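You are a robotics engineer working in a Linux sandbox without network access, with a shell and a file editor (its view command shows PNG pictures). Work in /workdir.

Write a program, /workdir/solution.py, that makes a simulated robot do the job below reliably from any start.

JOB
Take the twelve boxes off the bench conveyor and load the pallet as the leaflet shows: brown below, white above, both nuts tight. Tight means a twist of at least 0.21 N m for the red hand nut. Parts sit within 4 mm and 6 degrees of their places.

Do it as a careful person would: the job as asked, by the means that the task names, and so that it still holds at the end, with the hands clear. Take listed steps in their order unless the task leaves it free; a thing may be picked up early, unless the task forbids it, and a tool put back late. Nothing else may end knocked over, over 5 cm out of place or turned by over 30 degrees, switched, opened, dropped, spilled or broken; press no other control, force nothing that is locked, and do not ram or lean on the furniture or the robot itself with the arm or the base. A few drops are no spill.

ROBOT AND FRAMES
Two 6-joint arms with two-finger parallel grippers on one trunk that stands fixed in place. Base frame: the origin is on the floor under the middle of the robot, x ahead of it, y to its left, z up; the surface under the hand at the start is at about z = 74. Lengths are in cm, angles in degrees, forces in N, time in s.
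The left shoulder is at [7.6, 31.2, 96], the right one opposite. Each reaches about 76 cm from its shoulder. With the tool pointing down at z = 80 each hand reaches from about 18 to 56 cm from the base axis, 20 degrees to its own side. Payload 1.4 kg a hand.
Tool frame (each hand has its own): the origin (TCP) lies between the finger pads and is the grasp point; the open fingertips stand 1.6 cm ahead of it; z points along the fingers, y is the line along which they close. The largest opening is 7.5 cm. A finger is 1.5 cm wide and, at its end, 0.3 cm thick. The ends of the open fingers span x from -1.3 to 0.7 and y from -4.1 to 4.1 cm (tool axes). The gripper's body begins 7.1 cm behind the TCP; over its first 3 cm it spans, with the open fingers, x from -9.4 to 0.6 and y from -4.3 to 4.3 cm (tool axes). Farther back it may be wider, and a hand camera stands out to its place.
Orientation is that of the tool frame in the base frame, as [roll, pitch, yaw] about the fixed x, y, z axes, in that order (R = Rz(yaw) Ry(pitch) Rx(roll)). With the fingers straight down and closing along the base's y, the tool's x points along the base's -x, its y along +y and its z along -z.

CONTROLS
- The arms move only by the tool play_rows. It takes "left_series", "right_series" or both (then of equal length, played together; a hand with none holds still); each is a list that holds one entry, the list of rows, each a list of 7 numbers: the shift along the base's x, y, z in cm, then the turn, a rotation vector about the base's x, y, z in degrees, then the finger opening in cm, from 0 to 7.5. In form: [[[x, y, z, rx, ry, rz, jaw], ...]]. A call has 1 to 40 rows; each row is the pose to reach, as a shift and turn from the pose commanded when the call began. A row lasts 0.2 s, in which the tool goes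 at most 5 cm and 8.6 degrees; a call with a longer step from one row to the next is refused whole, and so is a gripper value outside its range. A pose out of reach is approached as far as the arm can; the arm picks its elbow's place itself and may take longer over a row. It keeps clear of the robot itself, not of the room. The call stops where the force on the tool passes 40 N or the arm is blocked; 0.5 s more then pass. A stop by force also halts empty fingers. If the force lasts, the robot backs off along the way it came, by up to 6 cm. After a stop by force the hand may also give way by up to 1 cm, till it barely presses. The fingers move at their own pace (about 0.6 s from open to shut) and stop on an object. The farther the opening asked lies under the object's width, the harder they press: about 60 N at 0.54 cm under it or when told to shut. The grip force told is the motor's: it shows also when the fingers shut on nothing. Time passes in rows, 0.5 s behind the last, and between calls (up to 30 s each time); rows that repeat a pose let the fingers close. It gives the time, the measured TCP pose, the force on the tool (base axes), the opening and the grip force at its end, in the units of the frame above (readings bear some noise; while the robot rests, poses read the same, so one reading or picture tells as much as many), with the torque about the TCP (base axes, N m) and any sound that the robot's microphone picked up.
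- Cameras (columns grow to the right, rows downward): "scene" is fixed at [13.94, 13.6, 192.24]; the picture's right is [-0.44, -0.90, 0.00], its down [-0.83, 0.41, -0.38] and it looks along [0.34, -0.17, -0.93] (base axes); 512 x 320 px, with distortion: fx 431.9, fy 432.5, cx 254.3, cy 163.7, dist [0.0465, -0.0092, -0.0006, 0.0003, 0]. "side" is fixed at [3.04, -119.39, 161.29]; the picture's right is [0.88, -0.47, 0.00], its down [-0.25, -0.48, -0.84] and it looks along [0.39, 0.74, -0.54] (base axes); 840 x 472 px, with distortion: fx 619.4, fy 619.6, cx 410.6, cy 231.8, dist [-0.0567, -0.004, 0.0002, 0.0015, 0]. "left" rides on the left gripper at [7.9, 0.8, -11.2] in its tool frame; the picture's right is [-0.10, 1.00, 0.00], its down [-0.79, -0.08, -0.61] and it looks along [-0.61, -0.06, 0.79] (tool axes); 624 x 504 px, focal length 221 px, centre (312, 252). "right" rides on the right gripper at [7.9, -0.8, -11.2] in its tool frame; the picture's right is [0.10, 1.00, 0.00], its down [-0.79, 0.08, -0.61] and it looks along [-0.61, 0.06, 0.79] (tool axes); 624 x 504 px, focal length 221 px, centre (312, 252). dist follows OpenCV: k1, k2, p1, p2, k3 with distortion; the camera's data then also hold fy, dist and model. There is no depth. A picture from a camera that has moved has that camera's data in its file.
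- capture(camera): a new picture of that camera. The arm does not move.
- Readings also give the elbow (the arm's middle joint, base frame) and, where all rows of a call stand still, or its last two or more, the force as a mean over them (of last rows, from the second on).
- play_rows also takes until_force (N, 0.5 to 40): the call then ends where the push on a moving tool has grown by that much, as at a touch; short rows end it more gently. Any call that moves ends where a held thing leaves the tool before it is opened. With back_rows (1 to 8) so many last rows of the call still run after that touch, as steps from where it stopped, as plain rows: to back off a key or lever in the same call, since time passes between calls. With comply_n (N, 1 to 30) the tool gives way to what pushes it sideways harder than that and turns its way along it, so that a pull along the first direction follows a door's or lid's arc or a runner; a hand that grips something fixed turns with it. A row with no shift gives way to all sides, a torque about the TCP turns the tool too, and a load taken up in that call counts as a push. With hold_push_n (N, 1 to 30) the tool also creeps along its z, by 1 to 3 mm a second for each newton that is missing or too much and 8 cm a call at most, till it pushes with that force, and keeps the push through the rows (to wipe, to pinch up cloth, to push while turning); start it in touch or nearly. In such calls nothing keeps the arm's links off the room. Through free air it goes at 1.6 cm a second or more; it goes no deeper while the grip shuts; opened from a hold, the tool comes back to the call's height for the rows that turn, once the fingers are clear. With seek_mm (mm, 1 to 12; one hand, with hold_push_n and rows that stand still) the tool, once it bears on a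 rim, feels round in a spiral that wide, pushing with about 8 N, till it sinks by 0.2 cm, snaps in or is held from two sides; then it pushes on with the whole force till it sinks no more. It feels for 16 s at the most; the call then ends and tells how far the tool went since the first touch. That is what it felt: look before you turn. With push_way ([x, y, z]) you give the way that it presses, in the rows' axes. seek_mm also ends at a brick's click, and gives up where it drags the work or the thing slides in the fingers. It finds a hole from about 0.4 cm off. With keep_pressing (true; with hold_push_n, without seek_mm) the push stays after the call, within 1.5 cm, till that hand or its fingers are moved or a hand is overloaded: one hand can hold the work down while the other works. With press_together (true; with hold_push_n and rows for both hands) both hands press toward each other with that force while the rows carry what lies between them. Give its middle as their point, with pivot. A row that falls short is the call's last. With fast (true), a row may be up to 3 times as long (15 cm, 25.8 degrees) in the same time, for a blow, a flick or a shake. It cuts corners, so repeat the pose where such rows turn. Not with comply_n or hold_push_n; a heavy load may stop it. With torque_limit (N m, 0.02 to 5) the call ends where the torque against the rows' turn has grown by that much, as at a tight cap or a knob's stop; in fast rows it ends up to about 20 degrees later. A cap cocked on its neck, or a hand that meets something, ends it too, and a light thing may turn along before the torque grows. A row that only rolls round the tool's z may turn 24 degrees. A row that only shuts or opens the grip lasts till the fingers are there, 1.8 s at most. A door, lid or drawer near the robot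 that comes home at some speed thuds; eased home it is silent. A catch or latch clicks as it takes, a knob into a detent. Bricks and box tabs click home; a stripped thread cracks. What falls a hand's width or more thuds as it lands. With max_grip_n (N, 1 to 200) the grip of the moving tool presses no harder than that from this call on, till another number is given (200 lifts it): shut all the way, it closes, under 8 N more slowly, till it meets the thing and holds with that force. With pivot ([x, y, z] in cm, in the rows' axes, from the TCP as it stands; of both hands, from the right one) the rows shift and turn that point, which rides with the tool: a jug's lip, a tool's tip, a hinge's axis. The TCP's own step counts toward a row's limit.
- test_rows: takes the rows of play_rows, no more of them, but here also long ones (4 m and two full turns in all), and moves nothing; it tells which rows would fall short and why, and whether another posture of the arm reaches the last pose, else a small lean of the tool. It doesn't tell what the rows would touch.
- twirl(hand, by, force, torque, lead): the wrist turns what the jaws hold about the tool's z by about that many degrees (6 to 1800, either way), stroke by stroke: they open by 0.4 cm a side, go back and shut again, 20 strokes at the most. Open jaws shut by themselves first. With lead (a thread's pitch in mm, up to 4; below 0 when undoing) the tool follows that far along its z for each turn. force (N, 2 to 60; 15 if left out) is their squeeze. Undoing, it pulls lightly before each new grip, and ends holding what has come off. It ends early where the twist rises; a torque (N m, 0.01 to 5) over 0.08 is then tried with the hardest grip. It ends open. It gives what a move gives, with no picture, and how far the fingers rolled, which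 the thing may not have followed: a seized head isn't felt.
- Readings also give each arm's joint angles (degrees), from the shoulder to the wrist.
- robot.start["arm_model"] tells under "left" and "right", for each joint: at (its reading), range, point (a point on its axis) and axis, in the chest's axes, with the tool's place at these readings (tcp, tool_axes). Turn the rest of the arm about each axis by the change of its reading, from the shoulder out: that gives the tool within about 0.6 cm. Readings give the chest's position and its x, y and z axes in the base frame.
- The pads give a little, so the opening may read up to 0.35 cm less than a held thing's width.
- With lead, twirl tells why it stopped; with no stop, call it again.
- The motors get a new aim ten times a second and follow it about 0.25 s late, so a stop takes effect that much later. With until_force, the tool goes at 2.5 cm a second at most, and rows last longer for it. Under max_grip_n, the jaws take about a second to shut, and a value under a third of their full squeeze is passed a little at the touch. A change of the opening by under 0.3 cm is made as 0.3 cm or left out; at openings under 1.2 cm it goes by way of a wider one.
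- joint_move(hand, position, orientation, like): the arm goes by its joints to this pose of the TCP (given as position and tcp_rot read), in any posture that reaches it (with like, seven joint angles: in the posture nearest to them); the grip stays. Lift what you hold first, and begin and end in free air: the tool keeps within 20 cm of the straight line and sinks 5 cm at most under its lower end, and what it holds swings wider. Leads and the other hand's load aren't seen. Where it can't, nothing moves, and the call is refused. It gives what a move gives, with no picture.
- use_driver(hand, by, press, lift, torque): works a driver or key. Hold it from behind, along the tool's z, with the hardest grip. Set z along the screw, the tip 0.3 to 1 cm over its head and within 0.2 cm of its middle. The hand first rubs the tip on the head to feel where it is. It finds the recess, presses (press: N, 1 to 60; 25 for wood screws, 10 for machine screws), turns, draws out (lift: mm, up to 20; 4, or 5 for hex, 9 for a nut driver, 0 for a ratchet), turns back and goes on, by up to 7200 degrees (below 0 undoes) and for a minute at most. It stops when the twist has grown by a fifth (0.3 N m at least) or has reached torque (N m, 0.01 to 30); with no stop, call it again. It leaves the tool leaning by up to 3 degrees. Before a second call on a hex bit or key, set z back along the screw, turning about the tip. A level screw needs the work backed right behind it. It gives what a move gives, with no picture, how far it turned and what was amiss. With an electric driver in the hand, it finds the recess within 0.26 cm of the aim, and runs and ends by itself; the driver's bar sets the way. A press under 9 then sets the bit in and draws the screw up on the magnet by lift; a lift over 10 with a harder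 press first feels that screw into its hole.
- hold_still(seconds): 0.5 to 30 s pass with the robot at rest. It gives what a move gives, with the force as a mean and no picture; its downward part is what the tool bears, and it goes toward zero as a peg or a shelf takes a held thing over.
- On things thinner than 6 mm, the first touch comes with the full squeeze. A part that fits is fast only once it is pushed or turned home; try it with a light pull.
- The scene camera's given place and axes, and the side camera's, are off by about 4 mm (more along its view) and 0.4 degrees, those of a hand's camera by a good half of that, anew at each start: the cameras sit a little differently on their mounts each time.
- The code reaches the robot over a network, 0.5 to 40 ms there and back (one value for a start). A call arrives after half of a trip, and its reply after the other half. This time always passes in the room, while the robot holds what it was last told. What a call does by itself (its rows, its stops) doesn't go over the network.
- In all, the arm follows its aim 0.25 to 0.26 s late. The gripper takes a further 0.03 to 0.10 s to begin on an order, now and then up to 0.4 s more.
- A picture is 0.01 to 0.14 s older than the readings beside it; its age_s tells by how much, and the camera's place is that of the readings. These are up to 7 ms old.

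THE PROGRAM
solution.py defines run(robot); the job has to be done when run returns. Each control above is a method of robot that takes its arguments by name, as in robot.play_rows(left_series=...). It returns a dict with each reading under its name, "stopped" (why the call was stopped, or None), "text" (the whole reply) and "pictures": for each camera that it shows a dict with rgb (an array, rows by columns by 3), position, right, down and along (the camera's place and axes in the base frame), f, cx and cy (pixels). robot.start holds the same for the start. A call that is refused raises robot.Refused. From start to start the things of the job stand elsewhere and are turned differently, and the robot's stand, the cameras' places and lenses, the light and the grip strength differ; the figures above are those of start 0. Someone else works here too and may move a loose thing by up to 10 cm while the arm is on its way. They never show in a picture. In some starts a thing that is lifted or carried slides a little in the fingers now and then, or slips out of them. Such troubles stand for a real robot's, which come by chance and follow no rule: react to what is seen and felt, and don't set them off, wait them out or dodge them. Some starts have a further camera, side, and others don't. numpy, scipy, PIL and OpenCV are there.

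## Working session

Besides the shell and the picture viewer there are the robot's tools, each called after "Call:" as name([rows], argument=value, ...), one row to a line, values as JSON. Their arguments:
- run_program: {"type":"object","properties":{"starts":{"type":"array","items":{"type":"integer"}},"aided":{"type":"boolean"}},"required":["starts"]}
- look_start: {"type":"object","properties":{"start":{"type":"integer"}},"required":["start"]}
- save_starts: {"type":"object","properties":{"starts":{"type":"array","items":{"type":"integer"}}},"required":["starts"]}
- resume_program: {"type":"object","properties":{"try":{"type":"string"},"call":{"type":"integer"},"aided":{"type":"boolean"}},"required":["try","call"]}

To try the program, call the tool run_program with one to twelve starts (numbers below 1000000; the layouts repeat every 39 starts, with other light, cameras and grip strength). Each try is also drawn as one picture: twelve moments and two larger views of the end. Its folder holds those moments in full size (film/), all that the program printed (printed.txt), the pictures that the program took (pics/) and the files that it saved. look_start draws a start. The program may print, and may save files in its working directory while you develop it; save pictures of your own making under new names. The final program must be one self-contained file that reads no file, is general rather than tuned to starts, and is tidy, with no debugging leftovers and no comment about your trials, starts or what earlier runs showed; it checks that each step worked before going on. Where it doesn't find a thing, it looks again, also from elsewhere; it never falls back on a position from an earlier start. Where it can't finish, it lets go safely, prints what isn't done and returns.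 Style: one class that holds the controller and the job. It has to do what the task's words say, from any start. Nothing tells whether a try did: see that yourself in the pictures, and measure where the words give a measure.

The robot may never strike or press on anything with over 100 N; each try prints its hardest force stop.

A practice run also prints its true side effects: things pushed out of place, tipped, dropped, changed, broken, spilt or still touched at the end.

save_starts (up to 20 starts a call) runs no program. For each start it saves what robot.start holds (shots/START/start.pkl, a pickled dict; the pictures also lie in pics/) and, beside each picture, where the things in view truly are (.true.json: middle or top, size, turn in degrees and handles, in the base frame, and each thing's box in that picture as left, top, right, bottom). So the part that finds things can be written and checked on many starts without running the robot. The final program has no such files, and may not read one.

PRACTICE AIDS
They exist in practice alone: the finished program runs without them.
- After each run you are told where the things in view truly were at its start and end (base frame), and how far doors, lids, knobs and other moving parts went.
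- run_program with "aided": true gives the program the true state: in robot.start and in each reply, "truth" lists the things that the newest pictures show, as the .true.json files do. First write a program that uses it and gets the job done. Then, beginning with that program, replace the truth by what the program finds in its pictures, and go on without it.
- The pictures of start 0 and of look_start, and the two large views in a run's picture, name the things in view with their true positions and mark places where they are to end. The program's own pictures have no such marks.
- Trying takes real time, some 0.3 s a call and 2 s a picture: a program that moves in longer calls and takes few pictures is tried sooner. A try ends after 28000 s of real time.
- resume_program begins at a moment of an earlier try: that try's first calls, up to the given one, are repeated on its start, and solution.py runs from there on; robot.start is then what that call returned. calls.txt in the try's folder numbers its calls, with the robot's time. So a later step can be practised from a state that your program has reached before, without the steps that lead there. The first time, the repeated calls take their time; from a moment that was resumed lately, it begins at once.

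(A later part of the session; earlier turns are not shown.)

```bash
cd /workdir/src; cat p3_vision.py
```

```text
# ----------------------------------------------------------------------------------------- vision

# Brightness and two colour differences: edges are compared in these.
OPPONENT = np.array([[0.58, 0.58, 0.58], [1.4, -1.4, 0], [0.8, 0.8, -1.6]], np.float32).T


def likeness(rgb, colour, glare=0):
    """From 0 to 1: how well pixels pass for a colour, lit or shaded, pale or strong."""
    rgb = rgb - (rgb.min(-1) - np.min(colour, -1)).clip(0, glare)[..., None]
    light, due = (np.sum(c, axis=-1, keepdims=True) + 60 for c in (rgb, colour))
    tint = (np.asarray(colour) + 20) / due - 1 / 3
    off, strength = (rgb + 20) / light - 1 / 3 - tint, norm(tint, axis=-1)
    along = (off * tint).sum(-1) / (strength + 1e-6)
    hue = ((off ** 2).sum(-1) - along ** 2) / (0.04 + 0.08 * strength) ** 2
    shading = np.log(light / due)[..., 0] / np.maximum(0.6, 0.3 + 3 * strength)
    return np.exp(-hue - (along / (0.04 + 0.36 * strength)) ** 4 - shading ** 4)


def neutralized(rgb):
    """The picture without its colour cast."""
    pixels, gain = rgb[::3, ::3].reshape(-1, 3).astype(float), np.ones(3)
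    for width in (0.3, 0.2, 0.12):
        grey = pixels[(np.ptp(pixels * gain, axis=1) < width * pixels.max(1)) & (np.abs(pixels.max(1) - 150) < 90)]
        if len(grey) > 200:
            gain = np.median(grey.mean(1, keepdims=True) / grey, axis=0)
    return (rgb * gain).astype(np.float32)


def project(view, points):
    seen = carry(inverse(view.eye), points)
    return seen[..., :2] / seen[..., 2:].clip(0.5) * view.focal + view.centre


def sample(image, pixels):
    return cv2.remap(image, pixels.astype(np.float32), None, cv2.INTER_LINEAR, borderMode=cv2.BORDER_REPLICATE)


def in_front(corners):
    """The part of a polygon that lies more than 1 cm ahead of the camera."""
    kept = []
    for a, b in zip(corners, np.roll(corners, -1, 0)):
        if a[2] >= 1:
            kept.append(a)
        if (a[2] >= 1) != (b[2] >= 1):
            kept.append(a + (b - a) * (1 - a[2]) / (b[2] - a[2]))
    return np.array(kept)


def render(view, items):
    """Draw (mesh, pose, light) items at twice the picture's resolution, as surface numbers and inverse depths."""
    rows, columns = 2 * np.array(view.rgb.shape[:2])
    focal, centre = (2 * view.focal).astype(np.float32), (2 * view.centre + 0.5).astype(np.float32)
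    ids, near = np.zeros((rows, columns), np.int16), np.zeros((rows, columns), np.float32)
    paints, owner, upward, edges = ["void"], [-1], [1.0], [np.zeros((0, 7))]
    for number, (shape, T, light) in enumerate(items):
        T_seen, base = inverse(view.eye) @ T, len(paints)
        points, normals = carry(T_seen, shape.points), shape.normals @ T_seen[:3, :3].T
        offsets = shape.offsets + normals @ T_seen[:3, 3]
        paints += shape.paints
        owner += [number] * len(shape.paints)
        upward += list(light * shape.facing @ T[2, :3])
        ahead = np.maximum.reduceat(points[:, 2], shape.first[:-1]) > 1
        for face in np.flatnonzero((offsets < -1e-3) & ahead):
            corners = points[shape.first[face]:shape.first[face + 1]]
            if corners[:, 2].min() < 1:
                corners = in_front(corners)
            uv = corners[:, :2] / corners[:, 2:] * focal + centre
            left, top = np.maximum(np.ceil(uv.min(0)), 0).astype(int)
            right, bottom = np.minimum(np.ceil(uv.max(0)), (columns, rows)).astype(int)
            if left >= right or top >= bottom:
                continue
            following = np.arange(1, len(uv) + 1) % len(uv)
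            run, drop = (uv[following] - uv).T
            x, y = np.arange(left, right, dtype=np.float32), np.arange(top, bottom, dtype=np.float32)[:, None]
            crossing = (uv[:, 0] + (y - uv[:, 1]) * run / np.where(drop == 0, 1, drop)).astype(np.float32)
            a, b, c = (normals[face] / offsets[face]).astype(np.float32)
            nearness = (x - centre[0]) * a / focal[0] + ((y - centre[1]) * b / focal[1] + c)
            window = np.s_[top:bottom, left:right]
            shown = (x >= crossing[:, drop > 0].max(1)[:, None]) & (x < crossing[:, drop < 0].min(1)[:, None])
            shown &= nearness > near[window]
            np.copyto(near[window], nearness, where=shown)
            ids[window][shown] = base + shape.surface[face]
            edges.append(np.column_stack([corners, corners[following], [base + shape.surface[face]] * len(uv)]))
    shaded = np.array([PAINTS[p] for p in paints]) * (SHADE + (1 - SHADE) * np.clip(upward, 0, 1))[:, None]
    return Record(ids=ids, near=near, paints=paints, colours=shaded, owner=np.array(owner), edges=np.vstack(edges))


def edge_points(view, drawing, spacing=4):
    """Points along the visible edges of a drawing: pixel, outward normal, place in space and owner."""
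    def at(layer, pixels):
        index = np.rint(2 * pixels + 0.5).astype(int).clip(0, np.array(layer.shape[::-1]) - 1)
        return layer[index[:, 1], index[:, 0]]

    edges = drawing.edges
    start, end = (edges[:, k:k + 2] / edges[:, k + 2:k + 3] * view.focal + view.centre for k in (0, 3))
    length = norm(end - start, axis=1)
    count = np.where(length > 1, np.clip(length // spacing, 1, 600), 0).astype(int)
    i = np.repeat(np.arange(len(edges)), count)
    t = (np.arange(len(i)) - np.repeat(np.cumsum(count) - count, count) + 0.5) / count[i]
    uv = start[i] + (end - start)[i] * t[:, None]
    nearness = (1 - t) / edges[i, 2] + t / edges[i, 5]
    normal = (end - start)[i, ::-1] * (-1, 1) / length[i, None]
    inner, outer = edges[i, 6].astype(int), at(drawing.ids, uv + 0.5 * normal)
    k = np.flatnonzero((at(drawing.ids, uv - 0.5 * normal) == inner) & (outer != inner)
                       & (at(drawing.near, uv + 0.5 * normal) < 1.02 * nearness) & at(view.clear, uv / 2 - 0.25))
    cells = np.c_[uv[k] // (0.75 * spacing), np.minimum(inner, outer)[k], np.maximum(inner, outer)[k]]
    k = k[np.unique(cells, axis=0, return_index=True)[1]]
    seen = np.c_[(uv[k] - view.centre) / view.focal, np.ones(len(k))] / nearness[k, None]
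    # Shifts count in pixels, or in coarser steps so near the camera that the model's own faults would show.
    coarse = (view.focal[0] * 0.065 * nearness[k, None]).clip(1)
    # Steps that each point moves along its normal, per unit of a motion about the origin.
    pull = normal[k] * view.focal / seen[:, 2:] / coarse
    pull = np.c_[pull, -(pull * seen[:, :2]).sum(1) / seen[:, 2]] @ view.eye[:3, :3].T
    places = carry(view.eye, seen)
    return Record(uv=uv[k], normal=normal[k], coarse=coarse, span=np.minimum(length[i[k]], spacing),
                  places=places, slope=np.c_[pull, np.radians(np.cross(places, pull))],
                  owner=drawing.owner[inner[k]], beyond=drawing.owner[outer[k]])


def paint(view, drawing, patch):
    """The drawing as a picture. Each patch of a surface takes the colour seen there, if that is like its own."""
    def mean_colours(labels, presumed):
        labels = labels[::2, ::2][pure]
        area = np.bincount(labels, minlength=len(presumed))
        total = np.stack([np.bincount(labels, channel, len(presumed)) for channel in pixels.T], 1)
        return (total + 4 * presumed) / (area[:, None] + 4), area

    kernel = np.ones((3, 3), np.uint8)
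    pure = (cv2.erode(drawing.ids, kernel) == cv2.dilate(drawing.ids, kernel))[::2, ::2] & view.clear
    pixels = view.rgb[pure]
    seen, area = mean_colours(drawing.ids, drawing.colours)
    plain = ~np.isin(drawing.paints, ANY_COLOUR)
    drawing.area = area * plain
    drawing.likeness = likeness(seen, drawing.colours, [GLARE.get(p, 0) for p in drawing.paints])
    trust = np.where(plain, (2 * drawing.likeness).clip(0, 1), 1)[:, None]
    rows, columns = (np.arange(n, dtype=np.int32) // (2 * patch) for n in drawing.ids.shape)
    labels = (rows[:, None] * (columns[-1] + 1) + columns) * len(seen) + drawing.ids
    used = np.bincount(labels.ravel()) > 0
    labels, surface = np.take(np.cumsum(used) - 1, labels), np.flatnonzero(used) % len(seen)
    colours = trust[surface] * mean_colours(labels, seen[surface])[0] + ((1 - trust) * drawing.colours)[surface]
    picture = np.take(colours.astype(np.float32), labels, 0)
    return cv2.GaussianBlur(cv2.resize(picture, None, fx=0.5, fy=0.5, interpolation=cv2.INTER_AREA), (0, 0), 0.6)


def match_edges(view, drawn, edges, reach):
    """For each edge point, the four best shifts along its normal to a like edge in the picture."""
    def steps(image, half):
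        line = edges.uv[:, None] + np.arange(-half - 0.5, half + 1)[:, None] * (edges.normal * edges.coarse)[:, None]
        along = (edges.normal[:, ::-1] * (1, -1) * edges.span[:, None] / 3)[:, None]
        return np.diff(sum(sample(image, line + k * along) for k in (-1, 0, 1)) / 3, axis=1) @ OPPONENT

    taper = np.array([0.35, 0.85, 1, 0.85, 0.35], np.float32)
    wanted = steps(drawn, 2)
    found = np.lib.stride_tricks.sliding_window_view(steps(view.rgb, reach + 3), 5, axis=1)
    contrast = np.sqrt(np.einsum("nkc,k->n", wanted ** 2, taper))[:, None] + 1e-3
    response = np.einsum("ndck,nkc->nd", found, wanted * taper[:, None]) / contrast
    quality = response / np.sqrt(np.einsum("ndck,k->nd", found ** 2, taper) + 9 + (0.3 * contrast) ** 2)
    before, peak, after = response[:, :-2], response[:, 1:-1], response[:, 2:]
    quality = quality[:, 1:-1] * np.minimum(1, (3 * contrast + 5) / peak.clip(1)) ** 0.5
    quality *= (peak > before) & (peak >= after) & (contrast > 3)
    fraction = ((before - after) / (2 * np.minimum(before - 2 * peak + after, -1e-6))).clip(-0.5, 0.5)
    best = np.argsort(-quality, axis=1)[:, :4]
    edges.contrast = contrast[:, 0]
    edges.shifts = np.take_along_axis(np.arange(-reach, reach + 1) + fraction, best, 1)
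    edges.merit = ((np.take_along_axis(quality, best, 1) - 0.45) / 0.45).clip(0, 1) ** 2


def fit_motion(slope, shifts, merit, mean, covariance, reach, random):
    """The motion of one part that best explains its edge matches, given a prior.

    Returns the evidence as an information matrix and vector, and how well each edge point agrees.
    """
    def votes(motions, blur):
        return merit * np.exp(-0.5 * ((shifts - (motions @ slope.T)[..., None]) / blur).astype(np.float32) ** 2)

    root, motion = np.linalg.cholesky(covariance), mean
    if norm(slope @ root) > 0.8 * len(slope) ** 0.5 and reach > 3:
        # Random search, in steps that move the edges by a few pixels at most.
        _, gain, axes = np.linalg.svd(slope @ root / len(slope) ** 0.5, full_matrices=False)
        trials = np.array([np.zeros(6), -solve(root, mean)])
        for stride, blur in ((reach / 2.5, 2), (reach / 6, 1.4), (reach / 12, 1)):
            strides = random.normal(size=(160, 6)) * np.minimum(stride / reach * 3, stride / (gain + 1e-9))
            trials = np.vstack([trials, trials[np.arange(160) % len(trials)] + strides @ axes])
            support = votes(mean + trials @ root.T, blur).max(2).sum(1)
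            trials = trials[np.argsort((trials ** 2).sum(1) / 2 - support)[:8]]
        motion = mean + root @ trials[0]
    for blur in (1.5, 1.5, 1, 1, 0.7, 0.7):
        vote = votes(motion, blur)
        agreement = vote.sum(1) / (vote.sum(1) + 0.25)
        weighted = slope.T * agreement / 0.8 ** 2
        matrix, evidence = weighted @ slope, weighted @ ((vote * shifts).sum(1) / (vote.sum(1) + 1e-9))
        motion = mean + covariance @ solve(np.eye(6) + matrix @ covariance, evidence - matrix @ mean)
    return matrix, evidence, agreement


def weakest_agreement(agreement, normals):
    """Mean agreement of a part's edges across the direction in which they agree least."""
    agreeing, all_edges = normals.T * agreement @ normals + 0.5 * np.eye(2), normals.T @ normals + np.eye(2)
    return np.linalg.eigvals(solve(all_edges, agreeing)).real.min()


def gradients(image, blur=1.0):
    """Colour gradients along x and y, scaled so that all clear edges count alike."""
    smooth = cv2.GaussianBlur(image, (0, 0), blur) @ OPPONENT
    slopes = np.dstack([cv2.Sobel(smooth, -1, 1, 0, scale=1 / 8), cv2.Sobel(smooth, -1, 0, 1, scale=1 / 8)])
    return slopes / np.sqrt((slopes ** 2).sum(2, keepdims=True) + 36)


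def align_pictures(view, drawn, edges, chosen, T, root, random):
    """The motion of a frame T, in its own axes, that best lays chosen edges of a drawing over the picture's.

    root is a square root of the motion's covariance.
    """
    k, trials = random.permutation(np.flatnonzero(chosen))[:500], np.zeros((1, 6))
    for blur, stride, count in ((3.5, 1.3, 6000), (3, 0.3, 2000), (2, 0.2, 1500), (1.5, 0.1, 1500)):
        trials = trials[np.arange(count) % len(trials)] + stride * random.normal(size=(count, 6))
        pixels = project(view, carry(T @ moved(np.eye(4), trials @ root.T) @ inverse(T), edges.places[k]))
        seen, wanted = gradients(view.rgb, blur) * view.clear[..., None], gradients(drawn, blur)
        score = sum((sample(seen[..., c:c + 3], pixels) * sample(wanted[..., c:c + 3], edges.uv[None, k])).sum((1, 2))
                    for c in (0, 3))
        trials = trials[np.argsort((trials ** 2).sum(1) / 2 - score)[:int(40 * stride)]]
    return root @ trials[0]


def resemblance(view, faces, poses, colour_maps, slopes_x, slopes_y):
    """From 0 to 1 for each pose: how well a solid there fits the picture, by colour and by edges.

    colour_maps tells how like the solid each pixel is, in light and in shade.
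    """
    shape, eye = mesh(faces), carry(inverse(poses), view.eye[None, :3, 3])[:, 0]
    colour = area = edge = outline = 1e-6
    for (corners, _), normal, offset in zip(faces, shape.normals, shape.offsets):
        pixels, facing = project(view, carry(poses, corners)).astype(np.float32), eye @ normal > offset
        middle, run = pixels.mean(1, keepdims=True), np.roll(pixels, -1, 1) - pixels
        size = facing * np.abs((pixels[..., 0] * run[..., 1] - pixels[..., 1] * run[..., 0]).sum(1))
        lit, shaded = sum(sample(colour_maps, middle + k * (pixels - middle)).mean(1) for k in (0.55, 0.8)).T / 2
        colour = colour + size * np.where(poses[:, 2, :3] @ normal > 0.5, lit, shaded)
        for t in (0.15, 0.5, 0.85):
            across = (sample(slopes_x, pixels + t * run) * run[..., 1:]
                      - sample(slopes_y, pixels + t * run) * run[..., :1])
            edge = edge + facing * norm(across, axis=2).sum(1) / 3
        area, outline = area + size, outline + facing * norm(run, axis=2).sum(1)
    return colour / (area + 1) * edge / (outline + 1)
```

```bash
cd /workdir/src; cat p4_model.py
```

```text
# ------------------------------------------------------------------------------------- controller

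BOXES = [f"{colour} box {k}" for colour in ("brown", "white") for k in range(1, 7)]
POSTS, NUTS = [f"post {k}" for k in range(1, 5)], ["nut 1", "nut 2"]
MOVABLE = ["pallet", "plate", "lid"] + NUTS + BOXES + POSTS
# Standard deviations of a pose: shift along, and turn about, the axes of what it rests on.
FOUND = (0.6, 0.6, 0.03, 0.15, 0.15, 4)
SET_DOWN = (0.3, 0.3, 0.1, 1.5, 1.5, 3)
JOSTLED = (0.1, 0.1, 0, 0, 0, 0.4)
IN_GRIP = (0.25, 0.06, 0.25, 0.6, 2.5, 0.6)
SLID = (0.4, 0.06, 0.4, 2.5, 5, 0.5)
STRAYED = (0.8, 0.8, 0.3, 4, 4, 7)
HAULED = (1.2, 1.2, 0, 0, 0, 6)
JOINT_ERRORS = {"offset": (0.5, 0.7, 0.7, 3.5, 3, 3), "sag": (0, 0.5, 0.7, 2.5, 1.2, 0), "play": 0}

POOR, FAIR, CLEAR, GOOD = 0.22, 0.35, 0.48, 0.58    # grades of how well a part fits a picture
HOVER = 3.6    # how far above a grip the hand stops to look
DETOUR = 12    # the cost of an extra move, in the units of strain
PINCH = 0.8    # the fingers' ends hold a part about this far ahead of the TCP
TILTS = np.arange(-56, 41, 8)    # of the tool about its closing line; below 0 the camera is underneath
FULL_GRIP = 200
GRIP_FORCE = {"brown": 30, "white": 30, "post": 40, "nut": 40, "plate": FULL_GRIP, "lid": FULL_GRIP, "pallet": 40}
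SNUG, TIGHT = 0.17, 0.42    # twist of a nut that meets the lid, and of one that is done: twice what is asked
WRIST_STIFFNESS = 0.145    # N m for each degree that the hand turns less than told
EASY_REACH = 56    # a pallet whose sockets lie farther ahead is drawn up for loading
TRIM_LIMIT = np.array([5, 5, 5, 15, 15, 8])    # how far each soft joint may be aimed past its goal
# Where each hand's camera looks, as seen from the post rack: the first two to calibrate, all to search.
LOOKOUTS = {"right": [(12, -6, 3), (10, -22, 3), (4, -40, 0), (26, -42, 0), (0, 0, 3)],
            "left": [(10, 10, 6), (8, 22, 8), (26, 28, 8), (14, 44, 3)]}
CUBE_TURNS = pose(Rotation.create_group("O").as_matrix().round())


def kind_of(name):
    return name.split()[0]


def cheapest(moves):
    return min(moves, key=lambda move: move.cost)


def backed(tools, distance):
    """Tool poses drawn upward without a step along the closing line."""
    up = (0, 0, 1) - tools[..., :3, 1] * tools[..., 2, 1, None]
    return pose(p=distance * up / norm(up, axis=-1, keepdims=True)) @ tools


def pitched(tools, angle):
    """Tool poses leant along the closing line, about the fingertips."""
    tips = tools @ shift(z=FINGER[0][0])
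    turn = angle * np.cross(tools[..., :3, 1], (0, 0, 1))
    return moved(tips, np.concatenate([0 * turn, turn], -1)) @ shift(z=-FINGER[0][0])


def symmetries(kind):
    """The turns after which a part fills the same place."""
    turns = spin(z=np.arange(0, 360, {"post": 90, "nut": 15}.get(kind, 180)))
    if kind in ("post", "nut"):
        return np.vstack([turns, shift(z=SIZE[kind][2]) @ spin(x=180) @ turns])
    return turns


class PalletLoader:
    """The model of the bench, the control of the arms, and the job."""

    def __init__(self, robot):
        self.robot = robot
        self.random = np.random.default_rng(0)
        self.parts = []                     # things whose place is known
        self.parent, self.local = {}, {}    # every frame's pose in its parent frame
        self.error = {}                     # joint errors: constant, from gravity, and from play
        self.slot, self.covariance = {}, np.zeros((0, 0))
        self.joints, self.reading, self.opening = {}, {}, {}
        self.stowed = []                    # parts that have been loaded and checked
        self.home = None                    # where the pallet was found
        self.backdrop = None                # the first scene picture, blank where loose parts stood
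        self.balked = []                    # tool poses at which something went wrong
        self.misses = Counter()             # how often each part was not recognized where it was expected
        for hand in SIDE:
            self.put(hand + " base", np.eye(4), (2.5, 2.5, 1.2, 0.5, 0.9, 0.5))
            self.parent[hand] = hand + " base"
            for source, spread in JOINT_ERRORS.items():
                self.error[hand, source] = np.zeros(6)
                self.doubt((hand, source), spread)
            # Whatever the errors, in mid-workspace the fingertips lie close to where they are read.
            self.joints[hand] = np.array([-15 * SIDE[hand], 35, 85, 60, 0, 0])
            self.local[hand] = forward(hand, self.joints[hand])
            rows = solve(twist_basis(self.world(hand)), self.leverage(hand))[:3]
            linked = rows @ self.covariance
            self.covariance -= linked.T @ solve(linked @ rows.T + 0.6 ** 2 * np.eye(3), linked)
        self.take_reply(robot.start, SIDE)
        self.command, self.jaw = dict(self.reading), dict.fromkeys(SIDE, FULL_OPENING)
        self.trim = {hand: np.zeros(6) for hand in SIDE}

    # ---- the model: frames with uncertain poses

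    def world(self, name):
        return np.eye(4) if name is None else self.world(self.parent[name]) @ self.local[name]

    def put(self, name, T, spread, parent=None):
        """Take a frame to be at T from now on, fixed to its parent."""
        self.parent[name], self.local[name] = parent, inverse(self.world(parent)) @ T
        self.doubt(name, spread, afresh=True)
        if kind_of(name) in MESHES and name not in self.parts:
            self.parts.append(name)

    def forget(self, name):
        """Take a part to be missing; its last pose is kept as a hint for the search."""
        self.put(name, self.world(name), STRAYED)
        self.parts.remove(name)

    def doubt(self, name, spread, afresh=False):
        """Add to the uncertainty of a frame or of a set of joint errors."""
        if name not in self.slot:
            self.slot[name] = slice(len(self.covariance), len(self.covariance) + 6)
            self.covariance = np.pad(self.covariance, (0, 6))
        slot = self.slot[name]
        if afresh:
            self.covariance[slot] = self.covariance[:, slot] = 0
        axes = np.kron(np.eye(2), self.local.get(name, np.eye(4))[:3, :3])
        self.covariance[slot, slot] += axes.T * np.square(spread) @ axes

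    def leverage(self, name):
        """Motion of a frame about the origin per unit of each of the filter's unknowns."""
        if name is None:
            return np.zeros((6, len(self.covariance)))
        result, T = self.leverage(self.parent[name]), self.world(name)
        if name in SIDE:
            by_joint = twist_basis(pose(p=T[:3, 3])) @ jacobian(name, self.joints[name])
            result[:, self.slot[name, "offset"]] = result[:, self.slot[name, "play"]] = by_joint
            result[:, self.slot[name, "sag"]] = by_joint * gravity_load(name, self.joints[name])
        else:
            result[:, self.slot[name]] = twist_basis(T)
        return result

    def correct(self, change):
        for name, slot in self.slot.items():
            if name in self.error:
                self.error[name] = self.error[name] + change[slot]
            else:
                self.local[name] = self.local[name] @ moved(np.eye(4), change[slot])
        for hand in SIDE:
            self.local[hand] = forward(hand, self.posture(hand))

    def joint_error(self, hand, joints):
        sag = self.error[hand, "sag"] * gravity_load(hand, joints)
        return self.error[hand, "offset"] + self.error[hand, "play"] + sag

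    def posture(self, hand):
        """The true joint angles."""
        return self.joints[hand] + self.joint_error(hand, self.joints[hand])

    def take_reply(self, reply, hands_moved):
        for hand, side in SIDE.items():
            turn = Rotation.from_euler("xyz", reply[hand + "_tcp_rot"], degrees=True)
            self.reading[hand] = pose(turn.as_matrix(), reply[hand + "_position"])
            self.joints[hand] = backward(hand, self.reading[hand])
            if np.isnan(self.joints[hand]).any():
                a = reply[hand + "_joint angles"]
                self.joints[hand] = np.array([-side * a[0], a[1], a[3], a[4], side * (a[5] - 90), -side * a[6]])
            self.opening[hand] = reply[hand + "_opening"]
            if hand in hands_moved:
                slot = self.slot[hand, "play"]
                self.error[hand, "play"] = 0.8 * self.error[hand, "play"]
                self.covariance[slot] *= 0.8
                self.covariance[:, slot] *= 0.8
                self.doubt((hand, "play"), (0.09, 0.05, 0.05, 0.15, 0.15, 0.15))
            self.local[hand] = forward(hand, self.posture(hand))

    def rides_on(self, name, frame):
        return name is not None and (name == frame or self.rides_on(self.parent[name], frame))

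    def load(self, hand):
        """What the hand holds, or None."""
        return next((name for name in self.parts if self.parent[name] == hand), None)

    def solids(self, without=(), extra=()):
        """Blocks to keep clear of, as clearance takes them; extra is a list of (kind, pose)."""
        things = [(kind_of(name), self.world(name)) for name in self.parts
                  if not any(self.rides_on(name, other) for other in without)]
        blocks = []
        for kind, T in things + [("trunk", np.eye(4))] + list(extra):
            into = inverse(T).astype(np.float32)
            for x, y, a, b, low, high in SOLIDS[kind]:
                middle, size = np.float32([[x, y, (low + high) / 2], [a, b, high - low]])[..., None]
                blocks.append((into[:3, :3], into[:3, 3:] - middle, size / 2))
        return blocks

    def ground(self, places, without=()):
        """Height of the uppermost broad surface at each place (x, y)."""
        height = np.full(len(places), BENCH_TOP - 1)
        for name in self.parts:
            T, ignored = self.world(name), any(self.rides_on(name, other) for other in (*without, *SIDE))
            if kind_of(name) not in ("leaflet", "nut", "post") and T[2, 2] > 0.98 and not ignored:
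                _, _, a, b, _, top = SOLIDS[kind_of(name)][0]
                local = (places - T[:2, 3]) @ T[:2, :2]
                over = (np.abs(local) < (a / 2, b / 2)).all(1) | (name == "bench")
                height = np.maximum(height, over * (T[2, 3] + top + local @ T[2, :2]))
        return height

    # ---- seeing

    def snap(self, camera):
        """A new picture, undistorted, with a mask of where the robot is not in the way."""
        picture = self.robot.capture(camera=camera)["pictures"][camera]
        focal = np.array([picture["f"], picture.get("fy", picture["f"])])
        centre = np.array([picture["cx"], picture["cy"]]) - 0.5
        rgb = np.asarray(picture["rgb"], np.uint8)
        if np.any(picture.get("dist", 0)):
            matrix = np.vstack([np.c_[np.diag(focal), centre], (0, 0, 1)])
            rgb = cv2.undistort(rgb, matrix, np.array(picture["dist"], float))
        frame = camera + " camera"
        if frame not in self.local:
            u, _, v = np.linalg.svd(np.c_[picture["right"], picture["down"], picture["along"]])
            spread, parent = ((0.2, 0.3), camera) if camera in SIDE else ((0.6, 0.4), None)
            self.put(frame, pose(u @ v, picture["position"]), np.repeat(spread, 3), parent)
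        if camera in SIDE:
            rgb = rgb[:int(centre[1] + 0.36 * focal[1]) // 2 * 2]    # below this is the gripper's body
        view = Record(frame=frame, eye=self.world(frame), rgb=neutralized(rgb), focal=focal, centre=centre)
        view.clear = self.robot_mask(view) == 0
        drawing = self.draw(view)
        ids = drawing.ids[::2, ::2] * view.clear
        if ids.any():    # the exposure varies: make the picture as bright as the model
            view.rgb *= np.median(drawing.colours.sum(1)[ids[ids > 0]] / (view.rgb[ids > 0].sum(1) + 1))
        return view

    def robot_mask(self, view):
        mask = np.zeros(view.rgb.shape[:2], np.uint8)
        for hand in SIDE:
            T, half = self.world(hand), self.opening[hand] / 2
            if self.parent[view.frame] == hand:
                hulls = [[(x, side * y, z) for z, back, t in FINGER for x in (back, 0.78) for y in (half, half + t)]
                         for side in (-1, 1)]
                hulls = [hull[k:k + 8] for hull in hulls for k in range(0, len(hull) - 4, 4)]
                for hull in hulls + [rectangle(-4.3, 0, 10.2, 2 * half + 4.8, -5.9)]:
                    pixels = project(view, carry(T, np.array(hull))).astype(np.int32)
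                    cv2.fillConvexPoly(mask, cv2.convexHull(pixels), 1)
            else:
                middles, radii = self.arm_spheres(hand, self.posture(hand), self.opening[hand])
                depths = carry(inverse(view.eye), middles)[:, 2]
                for pixel, radius, depth in zip(project(view, middles).astype(int).tolist(), radii, depths):
                    if depth > 5:
                        cv2.circle(mask, pixel, int((radius + 0.7) / depth * view.focal[0]), 1, -1)
        return cv2.dilate(mask, np.ones((11, 11)), borderValue=1)

    def draw(self, view):
        view.eye = self.world(view.frame)
        meshes = MESHES if self.parent[view.frame] in SIDE else FAR_MESHES
        shadowed = {name: 0 if name in POSTS else 0.5 for name in map(self.load, SIDE)}    # by the gripper
        return render(view, [(meshes[kind_of(name)], self.world(name), shadowed.get(name, 1)) for name in self.parts])

    def align(self, view):
        """Where a camera's direction is very uncertain, get it roughly right from the picture as a whole."""
        basis = twist_basis(self.world(view.frame))
        rows = solve(basis, self.leverage(view.frame))
        spread = rows @ self.covariance @ rows.T
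        if np.trace(spread[3:, 3:]) > 2 ** 2:
            drawing = self.draw(view)
            edges = edge_points(view, drawing)
            if len(edges.uv) > 100:
                motion = -align_pictures(view, paint(view, drawing, 200), edges, edges.owner >= 0, view.eye,
                                         np.linalg.cholesky(spread), self.random)
                matrix = basis.T @ edges.slope.T @ edges.slope @ basis / (len(edges.uv) * 1.5 ** 2)
                gain = self.covariance @ rows.T @ solve(np.eye(6) + matrix @ spread, matrix)
                self.correct(gain @ motion)
                self.covariance = self.covariance - gain @ rows @ self.covariance

    def track(self, view):
        """Correct the model by a picture. Tells how well each part in view fits, and how many edges speak for it."""
        self.align(view)
        prior, change = self.covariance, np.zeros(len(self.covariance))
        for reach in (12, 5, 3):
            drawing = self.draw(view)
            edges, drawn = edge_points(view, drawing), paint(view, drawing, 10 + 4 * reach)
            count = np.bincount(edges.owner, minlength=len(self.parts))
            step, covariance, fits, support = -change, prior, {}, Counter()
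            view.fit = {}  # DEV
            if count.sum() == 0:
                break
            match_edges(view, drawn, edges, reach)
            for number in sorted(np.flatnonzero(count >= 6), key=lambda k: (self.parts[k] == "conveyor", -count[k])):
                name, own, surfaces = self.parts[number], edges.owner == number, drawing.owner == number
                if name in ("bench", "leaflet"):
                    continue
                basis = twist_basis(self.world(name))
                rows = solve(basis, self.leverage(name) - self.leverage(view.frame))
                looseness = np.repeat((0.15, 0.4) if name == "conveyor" else (0.025, 0.12), 3)
                expected, spread = rows @ step, rows @ covariance @ rows.T + np.diag(looseness ** 2)
                matrix, evidence, agreement = fit_motion(edges.slope[own] @ basis, edges.shifts[own],
                                                         edges.merit[own], expected, spread, reach, self.random)
                telling = ((edges.contrast[own] / 12) ** 2).clip(0.3 * (edges.beyond[own] != number), 1)
                outline = np.average(agreement, weights=telling)
                if reach > 3 or name == "conveyor":
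                    outline *= 1.5
                elif self.parent[view.frame] in SIDE:
                    outline = weakest_agreement(agreement, edges.normal[own] * telling[:, None] ** 0.5)
                colour = np.average([1, *drawing.likeness[surfaces]], weights=[8, *drawing.area[surfaces]])
                view.fit[name] = (count[number], outline, colour, edges.uv[own], agreement)  # DEV
                support[name] = (agreement - 0.5).sum() * (name != "conveyor")    # its model is rough
                fit = outline * (colour > 0.35 or name in ("rack", "pallet") or self.parent[name] is not None)
                if not 0 < fit < FAIR or count[number] >= 25 or agreement.mean() < 0.1:
                    fits[name] = fit
                if fit > FAIR:
                    gain = covariance @ rows.T @ np.linalg.inv(np.eye(6) + matrix @ spread)
                    step = step + gain @ (evidence - matrix @ expected)
                    covariance = covariance - gain @ matrix @ rows @ covariance
            self.correct(step)
            change += step
        self.covariance = (covariance + covariance.T) / 2
        weight = dict(zip(self.parts, count.clip(0, 300)))
        load = [name for name in fits if self.rides_on(name, "pallet")]
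        around = [name for name in fits if self.parent[name] not in SIDE]
        overall, together = (np.average([GOOD, *map(fits.get, names)], weights=[1, *map(weight.get, names)])
                             for names in (around, load))
        # Little shows of a loaded pallet, so it is judged together with its load.
        return Record(fits=fits | {"pallet": together} if load else fits, support=support, overall=overall)

    def scattered(self, name, region, attitudes=np.eye(4)[None], count=30000):
        """Random poses in which a part would rest in a region, given as (pose, length, width)."""
        frame, length, width = region
        x, y, yaw = self.random.uniform(-0.5, 0.5, (3, count)) * np.c_[[length, width, 360]]
        size = np.array(SIZE.get(kind_of(name), (0, 0, 0)))
        middles = pose(p=carry(frame, vector(x, y, 0))) @ spin(z=yaw) @ self.random.choice(attitudes, count)
        supports = carry(middles, self.random.uniform(-0.4, 0.4, (count, 1, 3)) * size)[:, 0]
        without = [name] if name in self.local else MOVABLE    # at first no part lies on another
        middles[:, 2, 3] = self.ground(supports[:, :2], without) + np.abs(middles[:, 2, :3]) @ size / 2
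        return middles @ shift(z=-size[2] / 2)

    def search_maps(self, view, name, paint_name):
        """What resemblance needs of a picture. Like parts, and what has not changed, hardly count."""
        colour = np.array(PAINTS[paint_name])
        others = [other for other in self.parts if not self.rides_on(other, name)]
        view.eye = self.world(view.frame)
        drawing = render(view, [(MESHES[kind_of(other)], self.world(other), 1) for other in others])
        twins = [number for number, other in enumerate(others) if kind_of(other) == kind_of(name)]
        fresh = view.clear & ~np.isin(drawing.owner, twins)[drawing.ids[::2, ::2]]
        lit, shaded = (likeness(view.rgb, k * colour, GLARE.get(paint_name, 0)) for k in (1, SHADE))
        if self.parent[view.frame] is None:
            lit *= (view.rgb.sum(2) / colour.sum()).clip(0, 1) ** (2 * (paint_name == "white"))
            if self.backdrop is not None:
                same = norm(cv2.GaussianBlur(view.rgb - self.backdrop, (0, 0), 1.2), axis=2) < 22
                fresh &= cv2.erode(same.astype(np.uint8), np.ones((9, 9))) == 0
        colours = np.where(fresh[..., None], np.dstack([lit, shaded]), 0.2)
        colours = np.pad(colours[1:-1, 1:-1], ((1, 1), (1, 1), (0, 0)))
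        slopes = gradients(view.rgb, 0.8) * view.clear[..., None]
        return [np.ascontiguousarray(layers, np.float32) for layers in (colours, *np.dsplit(slopes, 2))]

    def candidates(self, view, name, poses, spread):
        """The few poses that fit a part best to a picture, found by varying the given ones."""
        faces, size = body(kind_of(name)), np.array(SIZE.get(kind_of(name), (0, 0, 0)))
        maps, solids = self.search_maps(view, name, faces[0][1]), self.solids([name])
        middle, core = np.vstack([faces[0][0], faces[1][0]]).mean(0), size.min() / 2 - 0.8
        lively = cv2.GaussianBlur(norm(np.dstack(maps[1:]), axis=2), (0, 0), 8) ** 0.3
        promise = sample(cv2.blur(maps[0].max(2), (5, 5)) * lively, project(view, carry(poses, middle[None])))[:, 0]
        poses = poses[np.argsort(-promise * self.random.uniform(0.4, 1, len(poses)))[:6000]]
        for stride in (2, 1.4, 1, 0.5) * (3 if spread == STRAYED else 1) + (0.25, 0):
            centred = poses @ pose(p=middle)
            scores = resemblance(view, faces[:2] if name in NUTS else faces, poses, *maps)
            scores *= clearance(centred[:, None, :3, 3], core, solids) > 0
            if spread == STRAYED:    # it must rest on something
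                scores *= np.exp(-clearance(carry(poses, hull_points(kind_of(name), 4)), 0, solids) ** 2 / 4)
            # Keep the best of each neighbourhood, so that one spot does not crowd out the others.
            order, marks = np.argsort(-scores), np.c_[centred[:, :3, 3], np.abs(poses[:, :3, :3]) @ size / 2]
            best = order[np.sort(np.unique(marks[order] // 1.5, axis=0, return_index=True)[1])[:20]]
            steps = stride * np.array(spread) * self.random.normal(size=(50, len(best), 6))
            poses = np.vstack([poses[best], *(moved(centred[best], steps) @ pose(p=-middle))])
        view.scores = scores[best[:3]]  # DEV
        apart = norm(marks[best, None] - marks[best], axis=2) > 1
        worthy = scores[best] > max(0.22, 0.75 * scores.max())
        return [poses[k] for k in range(len(best)) if worthy[k] and apart[k, :k].all()][:4]

    def remembered(self):
        return [part.copy() for part in (self.parts, self.parent, self.local, self.error, self.slot, self.covariance)]

    def recall(self, memory):
        self.parts, self.parent, self.local, self.error, self.slot, self.covariance = [part.copy() for part in memory]

    def best_fit(self, view, name, poses, spread, hand=None, to_beat=-np.inf):
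        """Try a part in several poses, and enter it where it fits a picture best. Tells how well."""
        before = self.remembered()
        best = Record(support=to_beat, fit=0, memory=before)
        for T in poses:
            in_place = name in self.parts and norm(difference(self.world(name), T)[:3]) < 1
            self.put(name, T, spread, self.parent[name] if in_place else hand)
            if name in BOXES and not hand:
                self.doubt(name, (0, 0, 0.08, 1, 1, 0))    # it may sit on a rail
            if name == "rack":
                for fixture, place in FURNITURE.items():
                    self.put(fixture, T @ shift(*place), (0.2, 0.2, 0.02, 0.05, 0.05, 0.2), name)
                for post, slot in zip(POSTS, RACK_SLOTS):
                    self.put(post, T @ shift(*slot, 0.45), (0.04, 0.04, 0.04, 0.5, 0.5, 2), name)
            verdict = self.track(view)
            if self.parent[view.frame] is None:    # from afar a nut or a post shows too few edges to judge by
                verdict.fits = dict.fromkeys(NUTS + POSTS, GOOD) | verdict.fits
            fit = min(verdict.fits.get(part, 0) for part in [name] + POSTS * (name == "rack"))
            support = verdict.support[name] if hand else sum(verdict.support.values())
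            if fit > FAIR and support > best.support:
                best = Record(support=support, fit=fit, memory=self.remembered())
            self.recall(before)
            if best.fit >= GOOD and T[2, 2] > 0.7 and not hand:
                break
        self.recall(best.memory)
        return best.fit

    def trace_pallet(self, view):
        """Where the pallet may have slid to, going by the looks of it together with its load."""
        before, T = self.remembered(), self.world("pallet")
        self.put("pallet", T, FOUND)
        drawing = self.draw(view)
        edges = edge_points(view, drawing)
        loaded = np.array([self.rides_on(name, "pallet") for name in self.parts])[edges.owner]
        self.recall(before)
        if loaded.sum() < 20:
            return T
        root = np.diag((4, 4, 0, 0, 0, 8))
        return T @ moved(np.eye(4), align_pictures(view, paint(view, drawing, 200), edges, loaded, T, root, self.random))

    def search(self, view, name):
        """Search a picture for a part, and enter it in the model if it is there. Tells how well it fits."""
        bench = self.world("bench"), *BENCH_SIZE
        if name not in self.local:
            region = (self.world("conveyor"), *BELT_SIZE) if name in BOXES else bench
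            poses = self.scattered(name, (shift(40), 70, 140) if name == "rack" else region)
            poses = [T @ spin(z=180 * (T[0, 0] < 0)) for T in self.candidates(view, name, poses, FOUND)]
            return self.best_fit(view, name, poses, FOUND)
        # It has been seen before: it may have been shifted, or have fallen on a side, or lean on something.
        fit, last = 0, self.world(name)
        nearby, falls = (pose(p=last[:3, 3]), 24, 24), 3 if name in BOXES + POSTS else 1
        lying = spin(x=[0, 90, 0], y=[0, 0, 90])[:falls]
        leaning = spin(*self.random.normal(0, 7 * falls, (2, 300, 1))) @ lying
        rounds = [(nearby, pose(levelled(last)[None, :3, :3]), FOUND),
                  (nearby if name in self.parts else bench, lying, FOUND), (nearby, leaning.reshape(-1, 4, 4), STRAYED)]
        for region, attitudes, spread in rounds:
            poses = [last, self.trace_pallet(view)] if name == "pallet" else [self.world(name)] * (name in self.parts)
            for T in self.candidates(view, name, self.scattered(name, region, attitudes), spread):
                poses.append(nearest(T @ symmetries(kind_of(name)), last))
                if name in BOXES and T[2, 2] < 0.7:    # only tape and label tell its top from its bottom
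                    poses.append(T @ shift(z=BOX[2]) @ spin(x=180))
            fit = self.best_fit(view, name, poses, spread) or fit
            say('    round', name, len(poses), view.scores, fit, self.world(name)[:3, 2:].T.ravel())  # DEV
            if fit >= GOOD:
                break
        return fit
```

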